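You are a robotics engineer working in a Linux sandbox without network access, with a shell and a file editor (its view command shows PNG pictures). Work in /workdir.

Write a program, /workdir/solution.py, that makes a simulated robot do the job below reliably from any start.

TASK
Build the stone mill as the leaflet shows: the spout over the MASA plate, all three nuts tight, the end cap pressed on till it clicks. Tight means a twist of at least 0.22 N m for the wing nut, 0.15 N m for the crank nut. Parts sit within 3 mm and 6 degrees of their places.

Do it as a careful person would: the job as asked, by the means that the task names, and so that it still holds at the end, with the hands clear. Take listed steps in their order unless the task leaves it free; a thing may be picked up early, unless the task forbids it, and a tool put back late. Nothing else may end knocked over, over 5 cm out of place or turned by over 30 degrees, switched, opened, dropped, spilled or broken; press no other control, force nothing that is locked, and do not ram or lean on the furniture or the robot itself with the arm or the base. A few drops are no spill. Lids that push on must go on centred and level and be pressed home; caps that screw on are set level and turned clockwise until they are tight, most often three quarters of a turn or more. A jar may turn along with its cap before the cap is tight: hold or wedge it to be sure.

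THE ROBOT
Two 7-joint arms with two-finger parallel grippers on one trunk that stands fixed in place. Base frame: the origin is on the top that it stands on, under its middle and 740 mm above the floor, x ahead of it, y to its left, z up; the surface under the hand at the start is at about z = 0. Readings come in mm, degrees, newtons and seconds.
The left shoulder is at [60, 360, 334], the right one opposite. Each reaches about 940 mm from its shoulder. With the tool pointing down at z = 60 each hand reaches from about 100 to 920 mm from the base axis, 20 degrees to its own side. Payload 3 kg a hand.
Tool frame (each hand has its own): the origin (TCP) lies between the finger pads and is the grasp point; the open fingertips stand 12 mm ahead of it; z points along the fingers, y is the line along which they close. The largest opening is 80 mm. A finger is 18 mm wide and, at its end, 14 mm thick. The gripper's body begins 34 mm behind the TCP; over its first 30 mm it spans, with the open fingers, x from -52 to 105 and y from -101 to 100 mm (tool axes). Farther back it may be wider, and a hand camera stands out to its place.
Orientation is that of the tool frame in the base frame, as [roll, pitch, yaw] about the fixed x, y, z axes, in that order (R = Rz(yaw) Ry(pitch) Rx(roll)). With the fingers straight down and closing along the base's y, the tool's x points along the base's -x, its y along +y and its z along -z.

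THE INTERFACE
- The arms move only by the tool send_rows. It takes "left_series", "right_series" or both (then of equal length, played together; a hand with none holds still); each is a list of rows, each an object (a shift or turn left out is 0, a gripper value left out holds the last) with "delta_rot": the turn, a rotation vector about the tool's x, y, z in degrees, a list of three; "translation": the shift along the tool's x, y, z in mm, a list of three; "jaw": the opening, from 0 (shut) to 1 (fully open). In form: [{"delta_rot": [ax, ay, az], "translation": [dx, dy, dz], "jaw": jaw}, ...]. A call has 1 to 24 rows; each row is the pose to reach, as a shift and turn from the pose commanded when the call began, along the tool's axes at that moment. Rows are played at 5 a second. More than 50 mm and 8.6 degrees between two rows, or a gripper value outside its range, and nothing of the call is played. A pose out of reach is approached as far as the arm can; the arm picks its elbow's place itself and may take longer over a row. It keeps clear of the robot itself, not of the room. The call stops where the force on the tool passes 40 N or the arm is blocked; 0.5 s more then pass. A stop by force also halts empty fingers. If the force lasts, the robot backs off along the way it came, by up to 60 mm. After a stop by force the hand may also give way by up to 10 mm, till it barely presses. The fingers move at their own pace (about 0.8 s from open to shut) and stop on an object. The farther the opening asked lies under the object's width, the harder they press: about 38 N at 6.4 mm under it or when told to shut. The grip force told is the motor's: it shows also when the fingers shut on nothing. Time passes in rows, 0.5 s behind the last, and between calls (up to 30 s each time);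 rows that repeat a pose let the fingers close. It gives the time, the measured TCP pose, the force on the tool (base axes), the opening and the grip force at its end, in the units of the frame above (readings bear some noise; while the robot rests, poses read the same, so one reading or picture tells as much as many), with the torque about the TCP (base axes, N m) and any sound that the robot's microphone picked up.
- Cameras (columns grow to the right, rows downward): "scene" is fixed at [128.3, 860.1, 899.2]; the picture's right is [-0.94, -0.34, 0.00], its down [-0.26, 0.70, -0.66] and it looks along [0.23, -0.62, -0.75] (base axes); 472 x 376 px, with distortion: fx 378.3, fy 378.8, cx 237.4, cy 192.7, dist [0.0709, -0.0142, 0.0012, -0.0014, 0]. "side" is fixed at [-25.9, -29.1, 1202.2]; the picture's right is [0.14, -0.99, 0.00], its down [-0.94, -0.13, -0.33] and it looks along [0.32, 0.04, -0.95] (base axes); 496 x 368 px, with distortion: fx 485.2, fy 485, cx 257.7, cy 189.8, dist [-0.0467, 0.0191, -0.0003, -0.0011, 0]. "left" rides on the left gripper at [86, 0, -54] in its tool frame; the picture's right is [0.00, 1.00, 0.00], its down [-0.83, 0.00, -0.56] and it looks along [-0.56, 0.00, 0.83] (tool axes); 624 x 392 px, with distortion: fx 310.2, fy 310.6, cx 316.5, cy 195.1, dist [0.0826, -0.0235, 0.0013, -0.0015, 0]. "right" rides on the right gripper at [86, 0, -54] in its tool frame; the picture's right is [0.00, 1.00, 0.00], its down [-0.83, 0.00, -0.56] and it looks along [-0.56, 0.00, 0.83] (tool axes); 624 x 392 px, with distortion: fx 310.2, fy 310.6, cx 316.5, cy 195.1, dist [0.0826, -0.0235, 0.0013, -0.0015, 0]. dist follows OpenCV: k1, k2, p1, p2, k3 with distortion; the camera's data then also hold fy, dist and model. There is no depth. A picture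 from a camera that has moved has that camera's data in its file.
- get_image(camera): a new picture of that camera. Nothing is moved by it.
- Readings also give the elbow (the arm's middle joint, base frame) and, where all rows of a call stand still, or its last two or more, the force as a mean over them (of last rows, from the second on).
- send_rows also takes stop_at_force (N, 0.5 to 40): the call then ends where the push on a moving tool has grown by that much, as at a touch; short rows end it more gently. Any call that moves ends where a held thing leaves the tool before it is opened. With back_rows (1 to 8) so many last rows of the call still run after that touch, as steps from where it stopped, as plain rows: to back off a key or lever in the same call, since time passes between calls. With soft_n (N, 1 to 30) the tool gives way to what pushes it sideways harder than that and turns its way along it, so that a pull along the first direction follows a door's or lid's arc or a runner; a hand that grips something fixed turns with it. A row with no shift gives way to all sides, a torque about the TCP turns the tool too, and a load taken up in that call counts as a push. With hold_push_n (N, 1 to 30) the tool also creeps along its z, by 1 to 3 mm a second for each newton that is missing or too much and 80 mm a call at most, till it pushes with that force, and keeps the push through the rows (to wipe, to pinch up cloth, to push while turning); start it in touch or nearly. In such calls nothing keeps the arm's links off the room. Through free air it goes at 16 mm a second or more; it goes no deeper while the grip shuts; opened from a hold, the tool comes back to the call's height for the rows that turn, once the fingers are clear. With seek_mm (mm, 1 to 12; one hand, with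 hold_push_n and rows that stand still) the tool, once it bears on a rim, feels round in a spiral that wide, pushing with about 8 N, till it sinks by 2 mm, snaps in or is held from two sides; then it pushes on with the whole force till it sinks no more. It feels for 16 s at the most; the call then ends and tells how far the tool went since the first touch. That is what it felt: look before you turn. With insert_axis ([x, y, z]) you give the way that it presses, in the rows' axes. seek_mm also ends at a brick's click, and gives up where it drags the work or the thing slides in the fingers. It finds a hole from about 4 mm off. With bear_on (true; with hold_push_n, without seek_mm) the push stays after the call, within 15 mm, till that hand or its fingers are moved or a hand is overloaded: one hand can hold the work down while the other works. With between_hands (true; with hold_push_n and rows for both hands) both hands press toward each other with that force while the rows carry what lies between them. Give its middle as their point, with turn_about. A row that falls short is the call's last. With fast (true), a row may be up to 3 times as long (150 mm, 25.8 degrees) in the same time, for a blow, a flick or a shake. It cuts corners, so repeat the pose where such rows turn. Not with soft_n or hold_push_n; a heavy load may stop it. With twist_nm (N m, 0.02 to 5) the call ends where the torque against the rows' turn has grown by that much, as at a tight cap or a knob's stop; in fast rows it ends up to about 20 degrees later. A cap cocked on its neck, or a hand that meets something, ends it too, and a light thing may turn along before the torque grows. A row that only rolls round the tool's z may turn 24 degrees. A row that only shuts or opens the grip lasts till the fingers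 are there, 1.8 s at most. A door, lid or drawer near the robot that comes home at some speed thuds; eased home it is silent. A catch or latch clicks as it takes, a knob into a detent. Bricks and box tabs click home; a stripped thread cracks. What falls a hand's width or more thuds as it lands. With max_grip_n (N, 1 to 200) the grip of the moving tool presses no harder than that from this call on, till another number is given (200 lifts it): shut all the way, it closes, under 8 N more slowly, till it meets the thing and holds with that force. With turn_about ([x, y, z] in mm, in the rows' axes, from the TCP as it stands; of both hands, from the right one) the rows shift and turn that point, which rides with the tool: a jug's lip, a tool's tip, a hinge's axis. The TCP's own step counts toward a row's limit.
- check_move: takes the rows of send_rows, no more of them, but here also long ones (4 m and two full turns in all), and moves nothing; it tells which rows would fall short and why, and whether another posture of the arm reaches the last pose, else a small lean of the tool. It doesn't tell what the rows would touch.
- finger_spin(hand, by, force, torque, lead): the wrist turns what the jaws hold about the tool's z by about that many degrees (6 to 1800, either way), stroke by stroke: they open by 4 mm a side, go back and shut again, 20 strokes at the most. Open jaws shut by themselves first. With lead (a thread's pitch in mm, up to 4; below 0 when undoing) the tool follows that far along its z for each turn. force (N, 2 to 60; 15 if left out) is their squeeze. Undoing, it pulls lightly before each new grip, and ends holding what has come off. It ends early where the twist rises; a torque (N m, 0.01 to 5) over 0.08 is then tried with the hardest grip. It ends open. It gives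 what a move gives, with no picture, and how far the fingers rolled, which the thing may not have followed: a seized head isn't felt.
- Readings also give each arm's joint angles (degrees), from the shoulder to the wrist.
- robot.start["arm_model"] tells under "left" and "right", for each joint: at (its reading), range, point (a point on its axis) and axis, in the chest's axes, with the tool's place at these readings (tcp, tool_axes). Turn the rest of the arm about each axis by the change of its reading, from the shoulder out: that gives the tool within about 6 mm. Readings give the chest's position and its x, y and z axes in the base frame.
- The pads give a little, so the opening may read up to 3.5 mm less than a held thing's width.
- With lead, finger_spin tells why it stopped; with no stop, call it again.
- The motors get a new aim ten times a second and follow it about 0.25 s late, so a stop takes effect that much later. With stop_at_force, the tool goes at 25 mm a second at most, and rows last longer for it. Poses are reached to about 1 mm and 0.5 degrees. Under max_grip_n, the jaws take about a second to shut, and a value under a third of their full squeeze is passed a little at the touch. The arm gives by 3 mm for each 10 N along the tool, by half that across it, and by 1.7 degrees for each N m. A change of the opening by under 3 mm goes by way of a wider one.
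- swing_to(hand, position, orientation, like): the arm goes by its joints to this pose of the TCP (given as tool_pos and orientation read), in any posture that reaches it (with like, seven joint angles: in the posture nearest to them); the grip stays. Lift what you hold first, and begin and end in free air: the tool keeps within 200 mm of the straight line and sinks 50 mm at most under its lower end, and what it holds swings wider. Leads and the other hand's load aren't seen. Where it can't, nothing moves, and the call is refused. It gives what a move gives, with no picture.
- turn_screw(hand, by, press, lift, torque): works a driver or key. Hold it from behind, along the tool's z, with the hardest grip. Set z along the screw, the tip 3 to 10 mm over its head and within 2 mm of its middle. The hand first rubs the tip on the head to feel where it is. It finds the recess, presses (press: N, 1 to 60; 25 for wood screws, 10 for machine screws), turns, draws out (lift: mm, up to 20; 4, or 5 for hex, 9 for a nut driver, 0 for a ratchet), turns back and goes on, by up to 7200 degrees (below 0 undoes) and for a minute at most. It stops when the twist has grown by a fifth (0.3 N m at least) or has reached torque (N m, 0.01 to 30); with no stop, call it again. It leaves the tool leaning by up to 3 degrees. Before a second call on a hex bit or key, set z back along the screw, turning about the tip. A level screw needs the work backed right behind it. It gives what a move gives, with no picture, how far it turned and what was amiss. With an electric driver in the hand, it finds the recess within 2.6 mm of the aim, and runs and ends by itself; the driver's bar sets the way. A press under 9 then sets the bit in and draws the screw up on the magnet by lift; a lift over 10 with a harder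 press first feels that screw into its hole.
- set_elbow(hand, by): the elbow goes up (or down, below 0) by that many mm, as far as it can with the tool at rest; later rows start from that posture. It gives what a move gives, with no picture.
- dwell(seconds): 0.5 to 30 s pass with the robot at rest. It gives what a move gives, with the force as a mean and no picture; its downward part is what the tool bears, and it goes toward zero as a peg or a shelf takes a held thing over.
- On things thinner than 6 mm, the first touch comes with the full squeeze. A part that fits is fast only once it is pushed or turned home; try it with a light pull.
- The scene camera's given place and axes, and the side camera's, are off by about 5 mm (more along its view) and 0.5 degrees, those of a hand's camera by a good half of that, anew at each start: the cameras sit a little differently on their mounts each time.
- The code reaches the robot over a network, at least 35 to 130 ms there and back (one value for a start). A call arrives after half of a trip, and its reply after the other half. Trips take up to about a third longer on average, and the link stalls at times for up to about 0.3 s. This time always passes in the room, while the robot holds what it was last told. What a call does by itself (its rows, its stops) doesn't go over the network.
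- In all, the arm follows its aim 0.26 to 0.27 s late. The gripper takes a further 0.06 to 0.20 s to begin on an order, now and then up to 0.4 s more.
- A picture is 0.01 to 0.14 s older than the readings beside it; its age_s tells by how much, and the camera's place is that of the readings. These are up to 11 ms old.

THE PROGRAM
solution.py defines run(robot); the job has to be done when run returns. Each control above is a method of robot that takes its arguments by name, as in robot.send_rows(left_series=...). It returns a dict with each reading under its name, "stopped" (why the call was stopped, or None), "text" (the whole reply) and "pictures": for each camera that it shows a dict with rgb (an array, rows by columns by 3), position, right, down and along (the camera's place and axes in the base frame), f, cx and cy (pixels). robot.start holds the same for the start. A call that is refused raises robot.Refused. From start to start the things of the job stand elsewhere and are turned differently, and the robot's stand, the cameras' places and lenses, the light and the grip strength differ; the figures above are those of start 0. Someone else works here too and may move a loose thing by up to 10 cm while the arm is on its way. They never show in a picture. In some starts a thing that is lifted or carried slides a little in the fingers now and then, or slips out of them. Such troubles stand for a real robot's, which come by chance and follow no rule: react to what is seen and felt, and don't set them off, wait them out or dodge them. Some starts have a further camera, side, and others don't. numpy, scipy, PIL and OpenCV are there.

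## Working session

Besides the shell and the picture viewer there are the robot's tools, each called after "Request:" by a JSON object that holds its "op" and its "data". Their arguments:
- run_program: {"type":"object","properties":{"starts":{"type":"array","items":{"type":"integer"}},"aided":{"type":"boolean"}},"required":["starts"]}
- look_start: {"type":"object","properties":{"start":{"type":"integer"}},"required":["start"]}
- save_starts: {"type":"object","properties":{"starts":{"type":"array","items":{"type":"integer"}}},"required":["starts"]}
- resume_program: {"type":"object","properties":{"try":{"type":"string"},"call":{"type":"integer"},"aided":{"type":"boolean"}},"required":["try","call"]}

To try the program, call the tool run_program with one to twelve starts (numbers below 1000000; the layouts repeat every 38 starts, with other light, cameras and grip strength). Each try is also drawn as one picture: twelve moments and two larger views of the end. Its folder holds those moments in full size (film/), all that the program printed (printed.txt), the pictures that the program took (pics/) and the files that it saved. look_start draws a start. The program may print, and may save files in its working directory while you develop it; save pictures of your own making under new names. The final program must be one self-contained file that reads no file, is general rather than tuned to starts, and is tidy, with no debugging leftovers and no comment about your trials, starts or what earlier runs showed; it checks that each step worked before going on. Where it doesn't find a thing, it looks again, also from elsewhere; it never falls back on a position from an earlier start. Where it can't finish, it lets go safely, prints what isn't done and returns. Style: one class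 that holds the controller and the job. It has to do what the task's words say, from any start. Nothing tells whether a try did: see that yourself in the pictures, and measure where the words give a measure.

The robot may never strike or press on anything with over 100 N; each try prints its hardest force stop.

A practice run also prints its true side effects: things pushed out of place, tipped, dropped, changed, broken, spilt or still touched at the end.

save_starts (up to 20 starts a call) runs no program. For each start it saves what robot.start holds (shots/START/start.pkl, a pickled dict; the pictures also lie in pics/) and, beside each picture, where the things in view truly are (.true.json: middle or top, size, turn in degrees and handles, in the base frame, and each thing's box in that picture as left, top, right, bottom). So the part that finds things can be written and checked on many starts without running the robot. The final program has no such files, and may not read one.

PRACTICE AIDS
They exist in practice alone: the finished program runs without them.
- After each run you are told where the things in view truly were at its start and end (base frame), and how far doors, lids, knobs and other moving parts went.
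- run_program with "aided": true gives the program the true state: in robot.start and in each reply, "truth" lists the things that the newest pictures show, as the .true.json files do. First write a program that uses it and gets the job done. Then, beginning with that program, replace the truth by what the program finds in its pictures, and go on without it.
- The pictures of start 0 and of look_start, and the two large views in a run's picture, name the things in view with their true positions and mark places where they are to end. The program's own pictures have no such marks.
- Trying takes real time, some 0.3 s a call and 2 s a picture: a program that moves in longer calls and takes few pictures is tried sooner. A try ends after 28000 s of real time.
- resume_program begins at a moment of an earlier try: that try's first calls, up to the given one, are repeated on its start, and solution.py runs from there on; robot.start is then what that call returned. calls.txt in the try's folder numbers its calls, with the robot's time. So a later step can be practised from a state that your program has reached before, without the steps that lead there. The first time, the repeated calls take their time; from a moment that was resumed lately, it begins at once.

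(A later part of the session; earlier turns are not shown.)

```bash
cd /workdir; cat src/m_motion.py
```

```text
# ---------------------------------------------------------------- the controller and the job

Trouble = RuntimeError


class MillBuilder:
    HANDS = ("left", "right")

    def __init__(self, robot):
        self.robot = robot
        self.state = dict(robot.start)
        chest = shift(*self.state["chest position"])
        chest[:3, :3] = Rotation.from_matrix(np.array(self.state["chest axes"]).T).as_matrix()
        self.arms = {hand: make_arm(self.state["arm_model"][hand], chest) for hand in self.HANDS}
        self.stand = [(POLE, np.eye(4))] + [(PEDESTAL, shift(*arm.shoulder[:2])) for arm in self.arms.values()]
        self.guards = [(PEDESTAL_GUARD, pose) for _, pose in self.stand[1:]]
        self.mount = {hand: np.eye(4) for hand in self.HANDS}
        self.bias = {hand: np.eye(4) for hand in self.HANDS}
        self.aim = {hand: self.reading(hand) for hand in self.HANDS}
        self.load = {hand: None for hand in self.HANDS}
        self.sounds, self.shaken = [], False
        self.troubles = (Trouble, ValueError, robot.Refused)
        self.random = np.random.default_rng(0)
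        self.parts = {name: self.new_part(name) for name in ORDER}
        self.fixtures, self.clutter, self.wall, self.base = {}, None, 670.0, None

    # ------------------------------------------------------------ readings and single moves

    def call(self, control, **arguments):
        reply = getattr(self.robot, control)(**arguments)
        self.state.update(reply)
        self.sounds += [line for line in reply["text"].splitlines() if line.startswith("heard")]
        return reply

    def tool(self, hand):
        """The tool's pose, as the hand's camera last bore it out."""
        return self.bias[hand] @ self.reading(hand)

    def reading(self, hand):
        pose = shift(*self.state[hand + "_tool_pos"])
        pose[:3, :3] = Rotation.from_euler("xyz", self.state[hand + "_orientation"], degrees=True).as_matrix()
        return pose

    def joints(self, hand):
        return np.array(self.state[hand + "_joint angles"], float)

    def opening(self, hand):
        return float(self.state[hand + "_opening"])

    def gripping(self, hand):
        return self.opening(hand) > 1 and self.state[hand + "_grip_force"] > 3

    def other(self, hand):
        return self.HANDS[hand == "left"]

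    def look(self, hand):
        view = make_view(self.robot.get_image(camera=hand)["pictures"][hand], self.opening(hand))
        view.hand, view.reading = hand, self.reading(hand)
        view.camera = view.told @ self.mount[hand]
        self.bias[hand] = view.tool @ inv(view.reading)
        return view

    def play(self, hand, steps, opening=None, **options):
        """Plays poses given from the commanded pose; returns why the robot stopped, if it did."""
        rows = [dict(translation=six[:3].tolist(), delta_rot=six[3:].tolist()) for six in map(untwist, steps)]
        if opening is not None:
            for row, jaw in zip(rows, np.broadcast_to(opening, len(rows))):
                row["jaw"] = float(np.clip(jaw / 80, 0, 1))
        stopped = self.call("send_rows", **{hand + "_series": rows}, **options)["stopped"]
        self.expect(hand, None if stopped else self.aim[hand] @ steps[-1])
        return stopped

    def expect(self, hand, aim):
        """Keeps track of the commanded pose, which the arm reaches only to a millimetre or so."""
        held = aim is not None and norm(untwist(inv(aim) @ self.reading(hand))) < 5
        self.aim[hand] = aim if held else self.reading(hand)

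    def follow(self, hand, poses, opening=None, **options):
        """Moves through tool poses, one to a row; returns why the robot stopped, if it did."""
        for first in range(0, len(poses), 24):
            some = np.array(poses[first:first + 24])
            stopped = self.play(hand, inv(self.commanded(hand)) @ some, opening, **options)
            self.check_load(hand)
            if stopped:
                return stopped
            if norm(untwist(inv(self.tool(hand)) @ some[-1])) > 9:
                raise Trouble(f"the {hand} arm fell short of its aim")
        return None

    def commanded(self, hand):
        return self.bias[hand] @ self.aim[hand]

    def glide(self, hand, *legs, **options):
        """Moves straight from pose to pose; each leg is a pose and the mm to go in a row."""
        poses = [self.commanded(hand)]
        for goal, pace in legs:
            start, way = poses[-1], untwist(inv(poses[-1]) @ goal)
            count = int(np.ceil(max(norm(way[:3]) / pace, norm(way[3:]) / 6, 1)))
            poses += [start @ twist(way * k / count) for k in range(1, count + 1)]
        return self.follow(hand, poses[1:], **options)

    def bear_down(self, hand, poses, push, **options):
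        """Plays the level part of the poses while the tool sinks or bears down with a steady push."""
        start, poses = self.aim[hand], inv(self.bias[hand]) @ np.array(poses)
        poses[:, 2, 3] = start[2, 3]
        stopped = self.play(hand, inv(start) @ poses, hold_push_n=push, insert_axis=(-start[2, :3]).tolist(), **options)
        self.expect(hand, None if stopped else raised(poses[-1], self.reading(hand)[2, 3] - start[2, 3]))
        self.check_load(hand)
        return stopped

    def check_load(self, hand):
        load = self.load[hand]
        if load:
            load.part.trail = load.part.trail[-1:] + [apply(self.carried(hand), load.part.shape.middle)]
            if self.opening(hand) < max(load.opening - 6, load.opening / 3):
                load.part.pose, self.load[hand] = None, None
                raise Trouble(f"the {load.part.name} slipped out of the fingers")

    def set_jaws(self, hand, opening, **options):
        return self.play(hand, [np.eye(4)], opening, **options)

    # ------------------------------------------------------------ room to move

    def bodies(self, without=()):
        held = [load.part.name for load in self.load.values() if load]
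        parts = [(part.shape, part.pose) for name, part in self.parts.items()
                 if part.pose is not None and name not in without and name not in held]
        return parts + list(self.fixtures.values())

    def gaps(self, middles, radii, bodies, floor=0.0):
        """The least gap between balls and the room, for each of n placings."""
        gap = np.minimum(body_distance(bodies, middles, radii + 40), self.wall - middles[..., 0])
        gap = np.minimum(gap, middles[..., 2] - floor)
        if self.clutter:
            cells = np.moveaxis(middles - self.clutter.corner, -1, 0) / self.clutter.cell
            gap = np.minimum(gap, ndimage.map_coordinates(self.clutter.distances, cells, order=1, cval=1e3))
        return np.minimum((gap - radii).min(-1), 40)

    def hand_gaps(self, poses, openings):
        bodies = self.bodies() + self.stand
        return np.minimum(self.gaps(placed_balls(poses, HAND_BALLS), HAND_BALLS[:, 3], bodies + self.guards),
                          self.gaps(placed_fingers(poses, openings), FINGER_BALLS[:, 3], bodies))

    def robot_balls(self, hand, joints):
        arm = self.arms[hand]
        middles = np.concatenate([link_balls(arm, joints), placed_balls(tool_poses(arm, joints), HAND_HULL)], 1)
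        return middles, np.r_[arm.balls[:, 3], HAND_HULL[:, 3]], np.r_[arm.ball_link, [6] * len(HAND_HULL)]

    def arm_gaps(self, hand, joints, partner=True):
        """The least gap between the arm's links and the room, its own trunk and the other arm."""
        middles, radii, links = self.robot_balls(hand, joints)
        moving, far, trunk = (links > 1) & (links < 6), links > 3, links == 1
        gap = self.gaps(middles[:, moving], radii[moving], self.bodies() + self.stand)
        gap = np.minimum(gap, self.gaps(middles[:, trunk], radii[trunk], self.stand[:1]))
        gap = np.minimum(gap, ball_gaps(middles[:, far], radii[far], middles[:, trunk], radii[trunk]) + 4)
        apart = norm(middles[..., :2] - self.arms[self.other(hand)].shoulder[:2], axis=2) - radii
        gap = np.minimum(gap, np.where((links < 6) | (middles[..., 2] > 215), apart - KEEP_OFF, 40).min(1))
        if partner:
            others, other_radii, _ = self.robot_balls(self.other(hand), self.joints(self.other(hand))[None])
            gap = np.minimum(gap, ball_gaps(middles, radii, others, other_radii) - 10)
        return gap

    def travel_gaps(self, hand, joints):
        poses = tool_poses(self.arms[hand], joints)
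        gap = np.minimum(self.arm_gaps(hand, joints), self.hand_gaps(poses, self.opening(hand)))
        load = self.load[hand]
        if load:
            balls = load.part.kind.balls
            middles = placed_balls(poses @ load.pose, balls)
            others, radii, _ = self.robot_balls(self.other(hand), self.joints(self.other(hand))[None])
            gap = np.minimum(gap, self.gaps(middles, balls[:, 3], self.bodies() + self.stand))
            gap = np.minimum(gap, ball_gaps(middles, balls[:, 3], others, radii))
        return gap

    def postures(self, hand, chains, partner=False):
        """The best joints for each chain of poses (n, k, 4, 4) that the arm can follow, and their costs."""
        arm, count = self.arms[hand], len(chains)
        seeds = posture_seeds(arm, chains[:, 0])
        owner = np.repeat(np.arange(count), seeds.shape[1])
        joints, reached = solve_joints(arm, chains[owner, 0], seeds.reshape(-1, 7), comfort=0.5)
        owner, joints = owner[reached], joints[reached]
        first, cost = joints, np.zeros(len(owner))
        for k in range(chains.shape[1]):
            if not len(owner):
                break
            moved, reached = solve_joints(arm, chains[owner, k], joints, rounds=6 * (k > 0))
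            gap = self.arm_gaps(hand, moved, partner)
            cost = np.maximum(cost, posture_cost(arm, moved) + (np.maximum(30 - gap, 0) / 20) ** 2)
            good = reached & (gap > 8) & (joint_room(arm, moved).min(1) > 3) & (np.abs(moved - joints).max(1) < 50)
            owner, joints, first, cost = owner[good], moved[good], first[good], cost[good]
        cost = cost + np.abs(first - self.joints(hand)).sum(1) / 2000 + np.maximum(-arm.side * chains[owner, 0, 1, 3] - 80, 0) / 100
        best, costs = np.zeros((count, 7)), np.full(count, np.inf)
        for k in np.argsort(-cost):
            best[owner[k]], costs[owner[k]] = first[k], cost[k]
        return best, costs

    def passable(self, hand, ends, end_gaps, margin):
        """Whether the straight way between two postures keeps the margin, or near an end at least that end's room."""
        way = np.linspace(*ends, int(np.abs(ends[1] - ends[0]).max() / 2) + 3)[1:-1]
        needed = np.minimum((np.array(end_gaps) - 2 + 0.8 * np.abs(way[:, None] - ends).max(2)).min(1), margin)
        return all((self.travel_gaps(hand, way[k::4]) > needed[k::4]).all() for k in (2, 0, 1, 3) if k < len(way))

    def retreat(self, hand, joints, margin, height):
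        """Postures that lead in small steps from a tight place to where there is room, and up to the height."""
        arm, way, step = self.arms[hand], [joints], np.zeros(7)
        least = gap = self.travel_gaps(hand, joints[None])[0]
        while (gap < margin + 4 or tool_poses(arm, way[-1])[0, 2, 3] < height) and len(way) < 40:
            lift = solve_joints(arm, raised(tool_poses(arm, way[-1]), 14), way[-1][None], 6, 0.1)[0][0] - way[-1]
            steps = np.repeat([lift, step, 0 * step], 20, 0) + self.random.normal(size=(60, 7)) * np.tile(np.arange(20), 3)[:, None] / 7
            steps *= 5 / np.maximum(np.abs(steps).max(1, keepdims=True), 5)
            tries = np.clip(way[-1] + steps, arm.limits[0] + 3, arm.limits[1] - 3)
            gaps = self.travel_gaps(hand, tries)
            heights = np.minimum(tool_poses(arm, tries)[:, 2, 3], height + 300)
            best = np.argmax(np.minimum(gaps, margin + 6) + heights / 8 - 100 * (gaps < min(least, margin + 4) - 1))
            step, gap = tries[best] - way[-1], gaps[best]
            way.append(tries[best])
        return way

    def connect(self, hand, ends, margin, rounds):
        """The shortest waypoints between two roomy postures in a growing net of further ones, or None."""
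        arm, nodes, checked, fresh, lifted = self.arms[hand], list(ends), {}, [], ends
        margin = min(margin, self.travel_gaps(hand, ends).min() - 3)

        def passable(i, j):
            if (i, j) not in checked:
                checked[i, j] = checked[j, i] = self.passable(hand, np.array([nodes[i], nodes[j]]), (40, 40), margin)
            return checked[i, j]

        for height in (70, 150, 240):
            lifted = solve_joints(arm, raised(tool_poses(arm, ends), height), lifted, comfort=0.3)[0]
            fresh += list(lifted)
        bearings = -arm.side * np.degrees(np.arctan2(*(tool_poses(arm, ends)[:, :2, 3] - arm.shoulder[:2]).T[::-1]))
        fresh += [np.r_[bearing, READY, spin] for bearing in (*bearings, 0) for spin in ends[:, 6]]
        for _ in range(rounds):
            fresh = np.clip(fresh, arm.limits[0] + 4, arm.limits[1] - 4)
            nodes += list(fresh[self.travel_gaps(hand, fresh) > margin + 2])
            lengths = norm((np.array(nodes)[:, None] - nodes) * (1, 1, 1, 1, 0.6, 0.6, 0.3), axis=2) ** 1.1 + 15
            for _ in range(80):
                for pair in (pair for pair, good in checked.items() if not good):
                    lengths[pair] = 0
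                way, before = [0], dijkstra(lengths, indices=1, return_predecessors=True)[1]
                while before[way[-1]] >= 0:
                    way.append(before[way[-1]])
                if len(way) == 1:
                    break
                if all(passable(i, j) for i, j in zip(way, way[1:])):
                    return [nodes[k] for k in way]
            pairs = np.array(nodes)[self.random.integers(len(nodes), size=(2, 40))]
            fresh = between_points(*pairs, self.random.uniform(0, 0.5, (40, 1))) + self.random.normal(0, 15, (40, 7))
        return None

    def plan_path(self, hand, goal):
        """Joint waypoints from here to the goal that keep clear of everything, or None."""
        ends = np.array([self.joints(hand), goal])
        if self.passable(hand, ends, self.travel_gaps(hand, ends), 28):
            return [goal]
        for margin, height, rounds in ((28, 0, 1), (28, 280, 2), (20, 380, 3), (14, 330, 5)):
            head, tail = (self.retreat(hand, end, margin, height) for end in ends)
            middle = self.connect(hand, np.array([head[-1], tail[-1]]), margin, rounds)
            if middle:
                break
        else:
            return None
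        nodes = np.array(head[:-1] + middle + tail[-2::-1])
        gaps, way = self.travel_gaps(hand, nodes), [0]
        while way[-1] < len(nodes) - 1:
            pairs = ([way[-1], k] for k in range(len(nodes) - 1, way[-1] + 1, -1))
            way.append(next((pair[1] for pair in pairs if self.passable(hand, nodes[pair], gaps[pair], margin)), way[-1] + 1))
        return list(nodes[way[1:]])

    def swing(self, hand, goal):
        """Goes straight to these joints, in legs so plain that the robot takes that very way; tells if it got there."""
        way = np.linspace(self.joints(hand), goal, int(np.abs(goal - self.joints(hand)).max() / 3) + 2)
        poses = tool_poses(self.arms[hand], way)
        places, at = poses[:, :3, 3], 0
        while at < len(way) - 1:
            end = at + 1
            for k in range(at + 2, len(way)):
                leg = places[at:k + 1]
                if (k - at > (12 if leg[:, 2].min() < 300 else 30) or leg[:, 2].min() < min(leg[0, 2], leg[-1, 2]) - 20
                        or norm(leg - np.linspace(leg[0], leg[-1], len(leg)), axis=1).max() > 90):
                    break
                end = k
            angles = Rotation.from_matrix(poses[end, :3, :3]).as_euler("xyz", degrees=True)
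            try:
                stopped = self.call("swing_to", hand=hand, position=places[end].tolist(), orientation=angles.tolist(),
                                    like=way[end].tolist())["stopped"]
                self.expect(hand, None if stopped else poses[end])
            except self.robot.Refused:
                end = min(end, at + 8)
                fine = tool_poses(self.arms[hand], np.linspace(way[at], way[end], 3 * (end - at) + 1))
                stopped = self.play(hand, inv(fine[0]) @ fine[1:])
            self.check_load(hand)
            if stopped:
                raise Trouble(f"the {hand} arm was stopped on its way: {stopped}")
            if norm(np.subtract(*link_balls(self.arms[hand], np.array([self.joints(hand), way[end]]))), axis=1).max() > 30:
                return False
            at = end
        return True

    def travel(self, hand, goal):
        """Takes the arm to these joints, first sending the other arm away unless it holds something."""
        if not (self.load[self.other(hand)] or self.gripping(self.other(hand))):
            self.park(self.other(hand))
        pose = tool_poses(self.arms[hand], goal)[0]
        for _ in range(5):
            path = self.plan_path(hand, goal)
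            if path is None:
                break
            if all(self.swing(hand, joints) for joints in path) or norm(untwist(inv(self.reading(hand)) @ pose)) < 3:
                return
        raise Trouble(f"there is no free way for the {hand} arm")

    def parked(self, hand):
        return np.abs(self.joints(hand)[:6] - np.r_[-65, READY]).max() < 12

    def park(self, hand):
        """Folds the arm away to its own side."""
        goal = np.r_[-65, READY, np.clip(self.joints(hand)[6], -120, 30)]
        if not self.parked(hand):
            all(self.swing(hand, joints) for joints in self.plan_path(hand, goal) or ())

    def reach(self, hands, choices, costs):
        """Takes the best suited of the hands to the best of several tool poses; returns that hand, if any gets there."""
        choices, ways = np.array(choices), []
        for hand in hands:
            room = self.hand_gaps(choices, self.opening(hand))
            fits = np.flatnonzero(room > 10)
            if len(fits):
                joints, effort = self.postures(hand, choices[fits, None])
                effort += costs[fits] + (40 - room[fits]) / 20 + np.abs(joints - self.joints(hand)).max(1) / 100
                effort += 0.7 * self.parked(hand) + np.maximum(-self.arms[hand].side * choices[fits, 1, 3], 0) / 150
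                ways.append((effort.min(), hand, joints[effort.argmin()]))
        effort, hand, joints = min(ways, key=lambda way: way[0], default=(np.inf, None, None))
        if np.isinf(effort):
            return None
        self.travel(hand, joints)
        return hand
```

```bash
cd /workdir; cat src/n_see.py
```

```text
    # ------------------------------------------------------------ finding the mill and its parts

    def look_from_above(self, hands, point, height, elevations=(90, 78, 66)):
        """A list with a view of the point, as near to the height and the first elevation as an arm gets; or an empty one."""
        ways = np.array(list(product((1, 1.3), elevations, range(0, 360, 30))))
        poses = np.array([viewpoint(point, far * height / np.sin(np.radians(steep)), steep, bearing) for far, steep, bearing in ways])
        screens = self.stand + [body for body in self.fixtures.values() if body[0] is not UNSEEN]
        clear = [unhidden(np.array([point], float) + (0, 0, 3), (pose @ MOUNT)[:3, 3], screens)[0] for pose in poses]
        costs = 3 * ways[:, 0] + np.abs(elevations[0] - ways[:, 1]) / 12 + np.where(clear, 0, 20)
        hand = self.reach(hands, poses, costs)
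        return [self.look(hand)] if hand else []

    def sweep(self, xs, ys, height):
        """Views of the table from above these places, which are counted from the base."""
        spots = [self.base[:3, 3] + (x, y, 0) for k, y in enumerate(ys) for x in xs[::1 if k % 2 else -1]]
        divide = np.clip(50, min(spot[1] for spot in spots) + 1, max(spot[1] for spot in spots) - 1)
        return [view for spot in spots for view in self.look_from_above([self.HANDS[int(spot[1] < divide)]], spot, height)]

    def mask(self, views, bodies=()):
        """Marks the pixels of each view that show neither the robot nor the wall nor the bodies."""
        for view in views:
            hidden = covered(view, finger_bodies(view.tool, view.opening) + self.stand + list(bodies))
            view.open = ~hidden & (table_points(view)[..., 0] < self.wall - 2)

    def survey(self):
        """Finds the base, the room round it and all the parts."""
        self.fixtures["unseen"] = (UNSEEN, np.eye(4))
        self.park("right")
        views = []
        for hand, spot in (("left", (350, 300, 0)), ("right", (350, -50, 0)), ("left", (400, 550, 0)), ("right", (400, -300, 0))):
            if self.base is None:
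                views += self.look_from_above([hand], spot, 520)
                self.base = self.find_base(views)
        if self.base is None:
            raise Trouble("the mill's base is nowhere to be seen")
        views += self.sweep((-170, 130), (460, 230, 0, -230, -460), 440)
        self.study(views)
        del self.fixtures["unseen"]
        for _ in range(3):
            views += [view for part in self.unproven() for view in self.inspect(part)]
            self.find_parts(self.missing(), views)
        for part in self.missing():
            with suppress(Trouble):
                self.search(part)
        self.map_clutter(views)

    def study(self, views):
        found = self.find_base(views)
        self.base = self.base if found is None else found
        self.calibrate(views)
        self.wall = 1000.0
        self.mask(views)
        self.base = max((self.base, self.base @ turn(z=180)), key=lambda pose: self.plate_contrast(views, pose))
        self.fixtures["base"] = (BASE, self.base)
        self.find_room(views)
        self.find_parts(self.missing(), views)
        self.map_clutter(views)

    def unproven(self):
        return sorted((part for part in self.parts.values() if part.pose is not None and not part.proven),
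                      key=lambda part: -part.pose[1, 3])

    def inspect(self, part):
        """Looks at the part from close by, and forgets its place if it isn't there."""
        middle = apply(part.pose, part.shape.middle)
        height = 190 + 0.3 * norm(part.shape.high - part.shape.low)
        views = self.look_from_above(self.HANDS, middle, height, (74, 86, 62, 50))
        if views:
            self.refit(part, views, anew=True)
        part.proven = not views or self.score(part, views) > 0.19
        if not part.proven:
            part.mistaken.append(middle)
            part.pose = None
        return views

    def refit(self, part, views, spread=ON_TABLE, anew=False):
        """Fits a part on the table to the views; anew also tries its other turns."""
        self.mask(views, self.bodies([part.name]))
        seeds = [part.pose]
        if anew and part.sort == "spindle":
            middle = shift(*apply(part.pose, part.shape.middle))
            seeds = [middle @ turn(z=angle) @ inv(middle) @ part.pose @ shift(z=z) for angle in SIDES for z in (-12, 0, 12)]
        elif anew and part.kind.period and not part.kind.outline_period:
            seeds = [part.pose @ turn(z=angle) for angle in range(0, 180, 15)]
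        others = self.bodies([part.name])
        part.pose = max((fit_pose(views, part.shape, seed, spread, others) for seed in seeds), key=lambda fit: fit[1])[0]

    def score(self, part, views):
        """How well the edges and the colours in the views bear out the part's pose, from 0 to 1."""
        support = fit_pose(views, part.shape, part.pose, SNUG, self.bodies([part.name]), searches=0)[1]
        return support * overlap(views, part.shape, part.pose, part.kind.colours)

    def search(self, part):
        """Looks for a part that isn't where it was: first where it was last seen or held, then all over the table."""
        places = part.trail + [self.base[:3, 3] + (x, y, 0) for y in (0, 230, 460, -230, -460) for x in (-170, 130)]
        part.pose, part.mistaken, views = None, [], []
        for place in np.array(places) * (1, 1, 0):
            self.fixtures["unseen"] = (solid(lathe([(0, 200), (85, 200)])), shift(*place))
            try:
                views += self.look_from_above(self.HANDS, place, 330)
            finally:
                del self.fixtures["unseen"]
            for _ in range(2):
                self.find_parts([part], views, place)
                if part.pose is not None:
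                    views += self.inspect(part)
                if part.pose is not None:
                    return
        raise Trouble(f"the {part.name} is nowhere to be seen")

    def missing(self):
        return [part for part in self.parts.values() if part.pose is None]

    def find_base(self, views):
        self.mask(views)
        grid = table_grid((150, 620), (-500, 800))
        evidence = level_map(views, [share_of(tints_of(view), (BOARD, RED)) for view in views], grid, 18)[0]
        fits = []
        for pose in likely_places(evidence, grid, BASE, np.eye(4), 180, 5):
            pose = shift(*pose[:3, 3]) @ turn(z=wrap(yaw_of(pose), 180))
            fits += [fit_pose([view], BASE, pose, ON_TABLE) for view in best_views(views, pose[:3, 3], 2)]
        pose, support = max(fits, key=lambda fit: fit[1], default=(None, 0))
        return pose if support > 0.3 else None

    def calibrate(self, views):
        """Finds how each camera really sits on its hand, from the finger pads and from the base."""
        merged = [pad_view([view for view in views if view.hand == hand]) for hand in self.HANDS]
        pads = [(view, points, tangents, 4 * weights) for view in merged
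                for points, tangents, weights in [pad_edges(view.opening)]]
        self.mount = {view.hand: rough_mount(view) for view in merged}
        for _ in range(2):
            for view in views:
                view.camera = view.told @ self.mount[view.hand]
            sights = [(view, *seen_edges(view, BASE, inv(view.camera) @ self.base, finger_bodies(view.tool, view.opening)))
                      for view in views]
            sights = [sight for sight in sights if len(sight[1]) > 150]

            def trial(values):
                mounts = {hand: self.mount[hand] @ twist(six) for hand, six in zip(self.HANDS, values[3:].reshape(2, 6))}
                return mounts, self.base @ shift(*values[:2]) @ turn(z=values[2])

            def seen_as(values):
                mounts, base = trial(values)
                return ([inv(sight[0].told @ mounts[sight[0].hand]) @ base for sight in sights]
                        + [inv(MOUNT @ mounts[hand]) for hand in self.HANDS])

            spread = [3, 3, 3] + [2, 2, 2, 0.5, 0.5, 0.5] * 2
            self.mount, self.base = trial(fit_edges(sights + pads, seen_as, spread, (4, 2.5, 1.5))[0])
        for view in views:
            view.camera = view.told @ self.mount[view.hand]

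    def plate_contrast(self, views, pose):
        """How much yellower the middle of the base's front is than its ends, if the base has this pose."""
        contrasts = [0.0]
        spots = apply(pose, [[(-85, y + k, z) for k in range(-24, 25, 6) for z in (5, 9, 13)] for y in (0, -75, 75)])
        for view in views:
            pixels, eye = pixels_of(view, spots), apply(inv(pose), view.camera[:3, 3])
            if eye[0] < -110 and in_picture(view, pixels).all() and sample(view.open.astype(np.float32), pixels).min() > 0.5:
                tints = sample(tints_of(view), pixels).mean(1)
                contrasts.append((tints[1:] - tints[0])[:, :2].sum(1).min())
        return max(contrasts)

    def find_room(self, views):
        """Finds the wall and the leaflet."""
        grid = table_grid((self.base[0, 3] + 60, 950), (self.base[1, 3] - 600, self.base[1, 3] + 600))
        for view in views:
            view.bare = cv2.erode((bare_table(view) & view.open).astype(np.float32), np.ones((3, 3)))
        taken = not_bare(views, grid)[0]
        self.wall = np.percentile(np.where(taken, 0, grid[..., 0]).max(0), 70) + 3
        taken = np.where(grid[..., 0] < self.wall - 4, taken, 0.5).astype(np.float32)
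        fits = [fit_pose(best_views(views, pose[:3, 3], 6), LEAFLET, pose, ON_TABLE)
                for pose in likely_places(taken, grid, LEAFLET, turn(z=-16), 33, 4)]
        if fits:
            self.fixtures["leaflet"] = (LEAFLET, max(fits, key=lambda fit: fit[1])[0])

    def candidates(self, name, views, grid, allowed):
        """Poses on the table at which the views may show this kind of part, with their scores, the best first."""
        sort = KINDS[name]
        evidence = level_map(views, [share_of(tints_of(view), sort.colours) for view in views], grid, sort.level)[0]
        poses = likely_places(evidence, grid, sort.shape, sort.rest, sort.outline_period, 10, allowed)
        if name in ("spindle", "crank"):
            poses += [shift(*middle) @ turn(z=180) @ shift(*-middle) @ pose
                      for pose in poses[:3] for middle in [apply(pose, sort.shape.middle)]]
        rough = [(pose, best_views(views, apply(pose, sort.shape.middle), 4)) for pose in poses]
        rough = sorted(((overlap(near, sort.shape, pose, sort.colours), pose, near) for pose, near in rough),
                       key=lambda entry: -entry[0])
        found = []
        for agreement, pose, near in rough[:5]:
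            if agreement > 0.5 * rough[0][0]:
                pose, support = fit_pose(near, sort.shape, pose, ON_TABLE, searches=1)
                found.append(Record(kind=name, pose=pose, support=support, agreement=overlap(near, sort.shape, pose, sort.colours)))
                found[-1].score = support * found[-1].agreement
        return sorted(found, key=lambda entry: -entry.score)

    def find_parts(self, parts, views, around=None):
        """Gives the parts the poses that suit the views best, the large ones first; it searches around a point if given."""
        if around is None:
            grid = table_grid((-60, self.wall), self.base[1, 3] + np.array([-700, 700]))
        else:
            grid = table_grid(around[0] + np.array([-240, 240]), around[1] + np.array([-240, 240]))
        for large in (True, False):
            wanted = [part for part in parts if (norm(part.shape.high - part.shape.low) > 100) == large]
            self.mask(views, [body for body in self.bodies() if body[0] is not UNSEEN])
            allowed = large or ~large_patches(views, grid)
            found = [entry for sort in dict.fromkeys(part.sort for part in wanted)
                     for entry in self.candidates(sort, views, grid, allowed)]
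            for entry in sorted(found, key=lambda entry: -entry.score):
                part = next((part for part in wanted if part.sort == entry.kind and part.pose is None), None)
                if part and entry.score > 0.12 and not self.taken(part, entry.pose):
                    part.pose, part.score = entry.pose, entry.score

    def taken(self, part, pose):
        """Whether the part would share its place with a known one, or lie where it was not found before."""
        middle = apply(pose, part.shape.middle)
        for other in self.parts.values():
            if other.pose is not None and other is not part and not other.seated:
                for a, here, b, there in ((part, pose, other, other.pose), (other, other.pose, part, pose)):
                    spot = apply(inv(there) @ here, a.shape.middle)
                    if norm((spot - b.shape.middle)[:2] / (b.shape.high - b.shape.low)[:2]) < 0.5 and b.sort != "spindle":
                        return True
        return any(norm(middle - place) < 12 for place in part.mistaken)

    def map_clutter(self, views, cell=6.0):
        """Maps whatever else stands on the table, from where it hides the table top."""
        grid = table_grid((-60, self.wall - 8), self.base[1, 3] + np.array([-800, 800]), cell)
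        self.mask(views)
        for view in views:
            known = covered(view, [body for body in self.bodies() if body[0] is not UNSEEN] + self.stand, 5)
            bare = (bare_table(view) & view.open) | known
            view.bare = cv2.erode(cv2.medianBlur(bare.astype(np.float32), 3), np.ones((5, 5)))
        table = np.zeros(grid.shape[:2], np.uint8)
        spots = np.argwhere(ndimage.binary_opening(~not_bare(views, grid)[0], iterations=4))
        cv2.fillConvexPoly(table, cv2.convexHull(spots[:, ::-1].astype(np.int32)), 1)
        filled = np.zeros(table.shape + (36,), bool)
        for k in range(int(110 / cell)):
            filled[..., k] = np.all(not_bare(views, grid + (0, 0, k * cell)), 0)
        filled &= ndimage.binary_erosion(table, iterations=4)[..., None]
        filled &= ndimage.binary_dilation(filled[..., 1:4].all(2), iterations=6)[..., None]
        filled = np.maximum.accumulate(filled[..., ::-1], 2)[..., ::-1]
        distances = np.minimum(ndimage.distance_transform_edt(~filled) * cell - cell / 2, 100) if filled.any() else filled + 100.0
        self.clutter = Record(corner=grid[0, 0], cell=cell, distances=distances)

    def new_part(self, name):
        sort = name if name in KINDS else name.split(" ", 1)[1]
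        return Record(name=name, sort=sort, kind=KINDS[sort], shape=KINDS[sort].shape, pose=None, seated=False, on_mill=False, proven=False, relays=0,
                      done=False, mistaken=[], trail=[], tried=[], shunned=[])
```

```bash
cd /workdir; cat src/o_plan.py src/p_steps.py; cat dev/hook_base.py dev/h13.py dev/mk.sh dev/build.py
```

```text
    # ------------------------------------------------------------ choosing a hand and a grasp

    def grasp_gaps(self, part, poses, tools, openings, rise):
        """The room that the hand has on its way up from each tool pose, with the part left at each pose."""
        seated = [other for other in self.parts.values() if other.seated and other is not part]
        near = [(other.shape, other.pose) for other in seated]
        loose = self.bodies([other.name for other in seated + [part]]) + self.stand
        itself, back = [(part.shape, np.eye(4))], inv(poses)
        gap = np.full(len(tools), 40.0)
        for height in np.linspace(0, rise, int(rise / 20) + 2):
            rows = np.flatnonzero(gap > 0)
            if not len(rows):
                break
            placed = raised(tools[rows], height)
            local, fingers = back[rows] @ placed, placed_fingers(placed, openings[rows])
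            snug = np.min([body_distance(near, fingers, 10), fingers[..., 2],
                           body_distance(itself, placed_fingers(local, openings[rows]), 10)], 0) - FINGER_BALLS[:, 3]
            gap[rows] = np.min([gap[rows], 100 * snug.min(1), self.gaps(fingers, FINGER_BALLS[:, 3], loose, -50),
                                self.gaps(placed_balls(placed, HAND_BALLS), HAND_BALLS[:, 3], near + loose + self.guards),
                                (body_distance(itself, placed_balls(local, HAND_BALLS), 60) - HAND_BALLS[:, 3]).min(1) + 3], 0)
        return gap

    def stations(self, part, poses, grasps, rise):
        """How hard it is for each hand to come down on the part at each pose with each grasp, and its joints above."""
        poses, size = np.array(poses), (2, len(poses), len(grasps))
        tools = (poses[:, None] @ np.array([grasp.pose for grasp in grasps])).reshape(-1, 4, 4)
        _, first, same = np.unique(np.round(tools.reshape(-1, 16) * 100 + 0.123), True, True, axis=0)
        openings = np.array([grasp.opening for grasp in grasps])[first % len(grasps)]
        gap = self.grasp_gaps(part, poses[first // len(grasps)], tools[first], openings, rise)
        roomy = np.flatnonzero(gap > 2)
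        joints, costs = np.zeros((2, len(first), 7)), np.full((2, len(first)), np.inf)
        chains = np.stack([raised(tools[first[roomy]], height) for height in np.linspace(rise, 0, int(rise / 70) + 2)], 1)
        for k, hand in enumerate(self.HANDS if len(roomy) else ()):
            joints[k, roomy], costs[k, roomy] = self.postures(hand, chains)
        costs += (np.clip(14 - gap, 0, 20) / 7) ** 2
        for hand, tool in part.shunned:
            apart = inv(tool) @ tools[first]
            costs[self.HANDS.index(hand)] += 3 * np.exp(-norm(apart[:, :3, 3], axis=1) / 60 - 3 * (3 - apart[:, :3, :3].trace(0, 1, 2)))
        return Record(poses=poses, grasps=grasps, costs=costs[:, same].reshape(size), joints=joints[:, same].reshape(*size, 7))

    @staticmethod
    def varied(part, grasp, change):
        """The grasp slid, turned, set off sideways and leaned by shares of its leeway; it draws the part along as it shuts."""
        tool = part.pose @ grasp.pose
        slide, spin, offset, lean = change * (*part.kind.leeway, 25)
        moved = tool @ turn(y=lean)
        middle = tool[:3, 3] + slide * (1 + norm(moved[:2, 2])) * unit(np.cross(tool[:3, 1], (0, 0, 1)))
        moved = shift(*middle) @ turn(z=spin) @ shift(*-tool[:3, 3]) @ moved @ shift(y=offset)
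        moved = raised(moved, lowest_tip(tool) - lowest_tip(moved))
        opening = min(max(grasp.opening - 4, grasp.width + 6) + 2 * abs(offset), 80)
        return Record(pose=inv(part.pose) @ moved, width=grasp.width, opening=opening, offset=offset, exact=False,
                      cost=1 + tilt_of(moved @ DOWN) / 30 + abs(offset) / 15 + abs(change[0]))

    def holds(self, part):
        """The handiest ways to take the part from where it lies; if the usual grasps are hard, roomier ones are bred from them."""
        rise = self.pick_rise(part)
        usual = self.handiest(self.stations(part, [part.pose], part.kind.grasps, rise), 12)
        if self.least_cost(usual) < 5.5:
            return usual
        upper = [grasp for grasp in part.kind.grasps if (part.pose @ grasp.pose)[2, 2] < -0.3]
        parents, changes, grasps = self.random.integers(len(upper), size=1200), self.random.uniform(-1, 1, (1200, 4)), []
        changes[::2, 2] = 0
        for spread in (0.3, 0.2, 0.1):
            brood = [self.varied(part, upper[k], change) for k, change in zip(parents, changes)]
            gap = self.grasp_gaps(part, np.array([part.pose] * len(brood)), np.array([part.pose @ grasp.pose for grasp in brood]),
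                                  np.array([grasp.opening for grasp in brood]), rise)
            roomiest = np.argsort(-np.minimum(gap, 10), kind="stable")[:150]
            grasps += [brood[k] for k in roomiest]
            parents = np.repeat(parents[roomiest], 8)
            changes = np.clip(np.repeat(changes[roomiest], 8, 0) + self.random.normal(0, spread, (1200, 4)), -1, 1)
        return self.handiest(self.stations(part, [part.pose], usual.grasps + grasps, rise), 12)

    def plan_rake(self, part):
        """The best way to draw the bridge sideways over the table, with the fingertips behind it, to where it can be grasped."""
        moves, rise, balls = [], self.pick_rise(part), part.kind.balls
        for side, length in product(SIDES, (45, 70)):
            rakes = [turned(grasp, side) for grasp in RAKES]
            there = part.pose @ shift(y=length if side else -length)
            starts, ends = (self.stations(part, [pose], rakes, rise) for pose in (part.pose, there))
            room = self.gaps(placed_balls(there[None], balls), balls[:, 3], self.bodies([part.name]) + self.stand, -500)[0]
            after = min(self.least_cost(self.stations(part, [there], part.kind.grasps, rise)), 20)
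            moves.append(self.best_transfer(starts, ends, self.transfer_costs(starts, ends) + after + max(10 - room, 0), False))
        return min(moves, key=lambda move: move.cost)

    @staticmethod
    def least_cost(stations):
        return (stations.costs + [grasp.cost for grasp in stations.grasps]).min(initial=np.inf)

    @staticmethod
    def handiest(stations, count):
        """The same stations with only the grasps that suit them best."""
        costs = stations.costs.min((0, 1)) + [grasp.cost for grasp in stations.grasps]
        keep = [k for k in np.argsort(costs)[:count] if np.isfinite(costs[k])]
        return Record(poses=stations.poses, grasps=[stations.grasps[k] for k in keep],
                      costs=stations.costs[:, :, keep], joints=stations.joints[:, :, keep])

    @staticmethod
    def transfer_costs(starts, ends):
        """The cost of each transfer, by hand, pose at the start, pose at the end and grasp."""
        swivel = np.abs(starts.joints[:, :, None] - ends.joints[:, None])[..., [2, 4]].sum(-1) / 150
        return starts.costs[:, :, None] + ends.costs[:, None] + swivel + [grasp.cost for grasp in starts.grasps]

    def best_transfer(self, starts, ends, costs, final):
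        h, _, i, k = np.unravel_index(costs.argmin(), costs.shape)
        return Record(hand=self.HANDS[h], grasp=starts.grasps[k], pose=ends.poses[i], cost=costs.min(), final=final,
                      pick_joints=starts.joints[h, 0, k], place_joints=ends.joints[h, i, k])

    def pick_rise(self, part):
        if part.on_mill:
            return max(self.step_for(part).way[-1, 2] + 16 - part.pose[2, 3], 30)
        return max(60.0, apply(part.pose, part.kind.balls[:, :3])[:, 2].max() + 15)

    def seat_stations(self, part, step):
        ends = self.handiest(self.stations(part, step.poses, [g for g in part.kind.grasps if g.exact], step.rise), 300)
        if part.sort == "crank":
            costs = np.array([max(self.plan_pair(pose @ turn(z=drift)).cost for drift in (-8, 3)) for pose in step.poses])
            ends.costs += 2 * (np.minimum(costs, 25) - min(costs.min(), 25))[:, None]
        return ends

    def plan_direct(self, part, ends):
        starts = self.stations(part, [part.pose], ends.grasps, self.pick_rise(part))
        return self.best_transfer(starts, ends, self.transfer_costs(starts, ends), True)

    def plan_carry(self, hand, poses, rise):
        """The best transfer of the held part, just as it sits in the fingers, to one of the poses."""
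        load, side = self.load[hand], self.HANDS.index(hand)
        grasp = Record(**{**vars(load.grasp), "pose": inv(load.pose)})
        spots = self.stations(load.part, poses, [grasp], rise)
        joints = spots.joints[side, :, 0]
        costs = spots.costs[side, :, 0] + np.abs(joints - self.joints(hand))[:, [2, 4]].sum(1) / 150
        return Record(hand=hand, grasp=grasp, pose=poses[costs.argmin()], place_joints=joints[costs.argmin()], cost=costs.min())

    def free_poses(self, part):
        """Poses on the open table in which the part can be put down, in groups by place, the handiest first."""
        spots = table_grid((160, 600), (self.base[1, 3] - 500, self.base[1, 3] + 440), 25).reshape(-1, 3)
        yaws = range(0, part.kind.outline_period or part.kind.period or 1, 15 if part.kind.period == 90 else 30)
        poses = np.array([[shift(*spot) @ turn(z=yaw) @ part.kind.rest for yaw in yaws] for spot in spots])
        balls = part.kind.balls[::max(1, len(part.kind.balls) // 40)]
        bodies = self.bodies([part.name]) + self.stand + [(KEEP_FREE, self.base)]
        room = self.gaps(placed_balls(poses.reshape(-1, 4, 4), balls), balls[:, 3] + 20, bodies, -500).reshape(len(spots), -1)
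        costs = np.hypot(spots[:, 0] - 400, (spots[:, 1] - part.pose[1, 3] / 2) / 2) / 150 - room.max(1) / 15
        chosen = []
        for k in np.argsort(costs):
            if room[k].max() > 0 and all(norm(spots[k] - spots[other]) > 90 for other in chosen):
                chosen.append(k)
        return [poses[k, room[k] > 0] for k in chosen[:10]]

    def plan_relay(self, part, ends):
        """The best transfer to a spot on the table from which the seat can be reached; its cost is that of both ways."""
        starts, ends, best = self.holds(part), self.handiest(ends, 16), Record(cost=np.inf)
        for tried, poses in enumerate(self.free_poses(part) if starts.grasps else ()):
            onward = self.transfer_costs(self.stations(part, poses, ends.grasps, self.pick_rise(part)), ends).min((0, 2, 3))
            for k in np.argsort(onward)[:3]:
                if onward[k] < best.cost:
                    spots = self.stations(part, like_poses(poses[k], part.kind), starts.grasps, 40)
                    relay = self.best_transfer(starts, spots, self.transfer_costs(starts, spots) + onward[k], False)
                    best = min(best, relay, key=lambda transfer: transfer.cost)
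            if best.cost < starts.costs.min() + ends.costs.min() + 4 + tried:
                break
        return best

    def plan_pair(self, crank):
        """The best postures for one hand to turn the crank nut while the other forks the pin of a crank at this pose."""
        nut = shift(*self.base[:2, 3], NUT_HOME["crank nut"]) @ turn(z=yaw_of(crank))
        grasps = [pinch((0, 0, over(5, 0)), side, 0, 26) for side in SIDES]
        rolls = np.array([[raised(nut @ grasp.pose, 50)] + [nut @ grasp.pose @ turn(z=share * NUT_STROKE) for share in (0, 0.8, 0, -0.8)]
                          for grasp in grasps])
        lunges = np.array([[crank @ fork.pose @ shift(z=-back) for back in (70, 0)] for fork in FORKS])
        room = np.minimum(*(self.hand_gaps(lunges[:, k], FORKS[0].opening) for k in (0, 1)))
        best = Record(cost=np.inf)
        for hand, helper in (self.HANDS, self.HANDS[::-1]):
            above, turn_costs = self.postures(hand, rolls)
            behind, fork_costs = self.postures(helper, lunges)
            fork_costs = fork_costs + [fork.cost for fork in FORKS] + np.where(room > 4, 0, np.inf)
            for i, k in product(np.flatnonzero(turn_costs < np.inf), np.flatnonzero(fork_costs < np.inf)):
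                turning = solve_joints(self.arms[hand], rolls[i], np.tile(above[i], (5, 1)), 8)[0]
                forking = solve_joints(self.arms[helper], lunges[k], np.tile(behind[k], (2, 1)), 8)[0]
                gap = min(self.partner_gap(hand, turning, joints) for joints in forking)
                cost = turn_costs[i] + fork_costs[k] + (max(25 - gap, 0) / 10) ** 2
                if gap > 8 and cost < best.cost:
                    best = Record(hand=hand, helper=helper, grasp=grasps[i], pose=nut, pick_joints=above[i], fork=FORKS[k],
                                  fork_joints=behind[k], cost=cost)
        return best

    def partner_gap(self, hand, joints, other_joints):
        """The least gap between the arm at any of these joints and the other arm; their links are given more room."""
        sets = []
        for arm, some in ((self.arms[hand], joints), (self.arms[self.other(hand)], other_joints[None])):
            sets += [np.concatenate([link_balls(arm, some), placed_balls(tool_poses(arm, some), HAND_BALLS)], 1),
                     np.r_[arm.balls[:, 3] + 20, HAND_BALLS[:, 3]]]
        return ball_gaps(*sets).min()

    def plan_transfer(self, part, step):
        """The best way to take the part to its seat, or else to a spot from which there is one."""
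        ends = self.seat_stations(part, step)
        if not ends.grasps:
            raise Trouble(f"no hand can reach the seat of the {part.name}")
        best = self.plan_direct(part, ends)
        if best.cost > ends.costs.min() + 6 + 6 * part.relays:
            relay = self.plan_relay(part, ends)
            best = relay if relay.cost + 3 < best.cost else best
        if np.isinf(best.cost):
            raise Trouble(f"no hand can take hold of the {part.name}")
        return best

    # ------------------------------------------------------------ where each part belongs

    def on_spindle(self, height):
        """The pose on the spindle's axis at this height; the spindle leans until the bush is in."""
        spindle = self.parts["spindle"]
        return (spindle.pose if spindle.seated else raised(self.base, SPINDLE_FOOT)) @ shift(z=height - SPINDLE_FOOT)

    def step_for(self, part):
        """The poses in which the part is let go, and the way down to them from where it first meets its mate.

        The way is a list of points that rise; short tells how far the part slides on by itself.
        """
        name, mill, top = part.sort, self.base, SPINDLE_FOOT + SPINDLE.high[2]
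        runner, crank = self.parts["runner stone"], self.parts["crank"]
        short = part.kind.short
        if name == "wing nut":
            taken = [other.pose[:3, 3] for other in self.parts.values() if other.sort == name and other.seated]
            posts = [mill @ shift(0, y, 160) for y in (POST_Y, -POST_Y)]
            seat = next(post for post in posts if all(norm(post[:3, 3] - place) > 50 for place in taken))
            way = [seat @ shift(z=5.5)]
        elif name in ("grip", "end cap"):
            pin = crank.pose @ shift(-CRANK_ARM)
            seat, way = pin @ shift(z=9.7 if name == "grip" else 66), [pin @ shift(z=CRANK.high[2])]
        elif name in ("trough", "bed stone", "spindle"):
            height, entry = {"trough": (18, 34), "bed stone": (21.5, 42), "spindle": (SPINDLE_FOOT, 52)}[name]
            seat, way = raised(mill, height), [raised(mill, entry)]
        elif name == "hopper":
            seat = shift(*runner.pose[:2, 3], 79.5)
            way = [raised(seat, top - 79.5)]
        elif name == "bridge":
            seat, way = raised(mill, 140) @ turn(z=90), [raised(mill, 168), self.on_spindle(184), self.on_spindle(top)]
        elif name == "bush":
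            seat, way = raised(mill, 140), [raised(mill, 154), self.on_spindle(160), self.on_spindle(top)]
        else:
            height = {"runner stone": 51.5, "feed worm": 66, "crank": CRANK_FOOT, "crank nut": top - 5}[name]
            seat, way = self.on_spindle(height + short), [self.on_spindle(top)]
        period = {"spindle": 5, "crank": 90, "wing nut": 15}.get(name, part.kind.period or 15)
        way = np.array([pose[:3, 3] for pose in [seat] + way])
        return Record(poses=[seat @ turn(z=angle) for angle in range(0, 360, period)], way=way, short=short,
                      free={"hopper": 95, "spindle": 16, "bed stone": 7}.get(name, 0),
                      rise=(170 if name == "trough" else way[-1, 2] + 16) - seat[2, 3])


import pickle,time,os,json,sys,traceback
np.set_printoptions(precision=1,suppress=True,linewidth=200)
LOG=open('log.txt','w') if os.path.basename(os.getcwd())!='workdir' else sys.stdout
def log(*a):print(*a,file=LOG,flush=True)
KEYS=('mount','bias','base','parts','fixtures','wall','clutter','load','extra')
class Dev(MillBuilder):
    nv=0;nc=0;tag='';extra=None
    def call(self,control,**a):
        t=time.time();h=a.get('hand') or ('left' if 'left_series' in a else 'right');t0=self.state['t']
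        try:r=super().call(control,**a)
        except self.robot.Refused as e:
            log('  REFUSED',control,e);raise
        self.nc+=1;s=self.state
        x={k:v for k,v in a.items() if 'series' not in k and k not in('hand','position','orientation','like')}
        if control=='swing_to':x=f"like{np.array(a['like'])} q{self.joints(h)}"
        if control=='send_rows':r0=a[h+'_series'];x=f"n{len(r0)} {np.array(r0[-1]['translation'])}{np.array(r0[-1]['delta_rot'])} {x or ''}"
        tx=' '.join(l for l in r['text'].split('\n') if not any(l.startswith(k) for k in('left_','right_','chest','t: ','stopped (')) and 'joints allow' not in l)
        log(f"  #{self.nc} {s['t']:.1f} {control[:5]} {h[0]} {x or ''} -> {s[h+'_tool_pos']} {s[h+'_orientation']} F{s[h+'_force']} M{s[h+'_moment']} o{s[h+'_opening']} g{s[h+'_grip_force']} {r['stopped'] or ''} {tx[:400]}")
        return r
    def look(self,hand):
        v=super().look(hand);self.nc+=1
        v.tag=self.tag+'-'+sys._getframe(1).f_code.co_name
        d={k:x for k,x in vars(v).items() if k!='tones'};d['rgb']=cv2.imencode('.png',v.rgb)[1]
        d['world']={n:(p.pose,p.seated) for n,p in self.parts.items()};d['load']={h:l and (l.part.name,l.pose) for h,l in self.load.items()};d['base']=self.base
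        pickle.dump(d,open(f'v{self.nc:03d}_{v.tag.replace(" ","")}.pkl','wb'));log(f'  #{self.nc} look',hand,v.tag)
        return v
    def save(self,name):
        pickle.dump({'nc':self.nc,'st':{k:v for k,v in self.state.items() if k not in('pictures','truth')},**{k:getattr(self,k) for k in KEYS}},open(f'ck_{name.replace(" ","")}.pkl','wb'));log('CHECKPOINT',name,self.nc)
    def restore(self,f):
        d=pickle.load(open(f,'rb'))
        for k,v in d.items():setattr(self,k,v)
        self.bias={h:np.eye(4) for h in self.HANDS}
        for p in self.parts.values():
            for k,v in vars(self.new_part(p.name)).items():
                if k in('kind','shape') or not hasattr(p,k):setattr(p,k,v)
    def inspect(self,part):
        self.tag=part.name;r=super().inspect(part);log('INSPECT',part.name,part.proven,None if part.pose is None or not r else round(self.score(part,r),2),None if part.pose is None else (part.pose[:2,3],round(yaw_of(part.pose),1)));return r
    def note(self,*a):
        if a[0]=='TROUBLE':print(f"{self.state['t']:.0f}s",a[1]);self.ntr=getattr(self,'ntr',0)+1;self.save(f'trouble{self.ntr}')
        log('   ',*[np.round(x,2).tolist() if isinstance(x,(np.ndarray,float,np.floating)) else x for x in a])
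    def persist(self,part,work):
        self.tag=part.name;log('PART',part.name);super().persist(part,work);self.save(part.name+('' if part.seated else '_aside'))
    def cheat(self):
        s=self.s=int(os.getcwd().split('_start')[1].split('/')[0]);w=pickle.load(open('/workdir/dev/worlds.pkl','rb'))[s%38]
        self.base=w['base'];self.wall=w['wall'];bx,by=self.base[:2,3]
        self.fixtures={'base':(BASE,self.base),'leaflet':(LEAFLET,w['leaflet']),'div':(solid(block((-96,96),(-55,2),(0,88)),lathe([(0,102),(52,60)],190,-194),lathe([(0,90),(58,60)],-60,-179)),shift(bx+30,by-506))}
        for n,P in w['parts'].items():self.parts[n].pose=P;self.parts[n].proven=True
        self.park('right');views=[]
        for h,k in(('left',1),('right',-1)):
            for d in((-100,120*k,0),(60,0,0),(-60,-60*k,0)):views+=self.look_from_above([h],self.base[:3,3]+d,380)
        self.calibrate(views);self.fixtures['base']=(BASE,self.base);log('CAL',self.base[:2,3],yaw_of(self.base),[untwist(m) for m in self.mount.values()]);self.save('cheat')
TN={'trough':('masa trough',(-14.5,0,12)),'bed stone':('bed stone',(0,0,15)),'runner stone':('runner stone',(0,0,22)),'feed worm':('feed worm',(0,0,25)),'hopper':('corn hopper',(0,0,27)),'bridge':('mill bridge',(0,0,6)),'bush':('bearing bush',(0,0,11)),'crank':('mill crank',(-37.5,0,37)),'grip':('crank grip',(0,0,27.5)),'wing nut':('wing nut',(0,0,10.5)),'crank nut':('crank nut',(0,0,8)),'end cap':('end cap',(0,0,8)),'spindle':('mill spindle',(0,0,95))}
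class Spy:
    def __init__(s,r):s.r=r;s.truth=None
    def __getattr__(s,k):return getattr(s.r,k)
    def get_image(s,**a):
        x=s.r.get_image(**a);s.truth=x.get('truth');return x
def tline(b,part,pose):
    T=getattr(b.robot,'truth',None)
    if not T or pose is None:return ''
    n,c=TN[part.sort];c=apply(pose,c);ts=[t for t in T if t['name']==n]
    if not ts:return f'{part.name}:unseen'
    t=min(ts,key=lambda t:norm(t['centre']-c))
    return f"{part.name}: true-bel{np.array(t['centre'])-c} @{np.array(t['centre'])-b.base[:3,3]} yaw{t['yaw']:.0f}/{yaw_of(pose):.1f} tilt{t['tilt']}/{tilt_of(pose):.1f} z{t['foot_top_z']}"
def truthlog(b,*names):
    o=[tline(b,l.part,b.carried(h)) for h,l in b.load.items() if l]+[tline(b,b.parts[n],b.parts[n].pose) for n in names]
    if any(o):log('    TRUE',' | '.join(o))
def _wrap(name,after):
    f=getattr(MillBuilder,name)
    def g(self,*a,**k):
        r=f(self,*a,**k);after(self,*a);return r
    setattr(Dev,name,g)
_wrap('sight_mate',lambda b,v:truthlog(b,*[n for n in('spindle','crank') if b.parts[n].seated][-1:]))
_wrap('check_seat',lambda b,p,*a:truthlog(b,p.name,*['spindle']*(b.parts['spindle'].seated and p.name!='spindle')))
_wrap('find_crank',lambda b:truthlog(b,'crank','crank nut'))
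_wrap('tighten',lambda b,p,*a:truthlog(b,p.name))
def chain(b,names):
    for n in names:
        p=b.parts[n]
        try:b.persist(p,b.fit_part)
        except Exception as e:
            log('FAILED',n,repr(e),traceback.format_exc() if not isinstance(e,Trouble) else '');print('FAILED',n,e)
            for h,l in b.load.items():
                if l:b.look(h);truthlog(b)
            return False
    return True
def run(robot):
    b=Dev(Spy(robot))
    sv=b.survey
    def survey():
        sv();b.save('survey');log('BASE',b.base[:2,3],yaw_of(b.base),b.wall,[untwist(m) for m in b.mount.values()])
    b.survey=survey
    try:b.run()
    except Exception:log('CRASH',traceback.format_exc());print(traceback.format_exc()[-600:])
    print('t',b.state['t'],'cpu',round(time.process_time()))
#!/bin/bash
cd /workdir; cat dev/hook_base.py $1 > dev/_h.py; python3 dev/build.py dev/_h.py; python3 -c "import solution"; date
import glob,sys
src=''.join(open(f).read() for f in sorted(glob.glob('/workdir/src/*.py')))
open('/workdir/dev/mill.py','w').write(src)
if len(sys.argv)>1:
    extra=open(sys.argv[1]).read() if sys.argv[1]!='final' else ''
    open('/workdir/solution.py','w').write(src+extra)
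```

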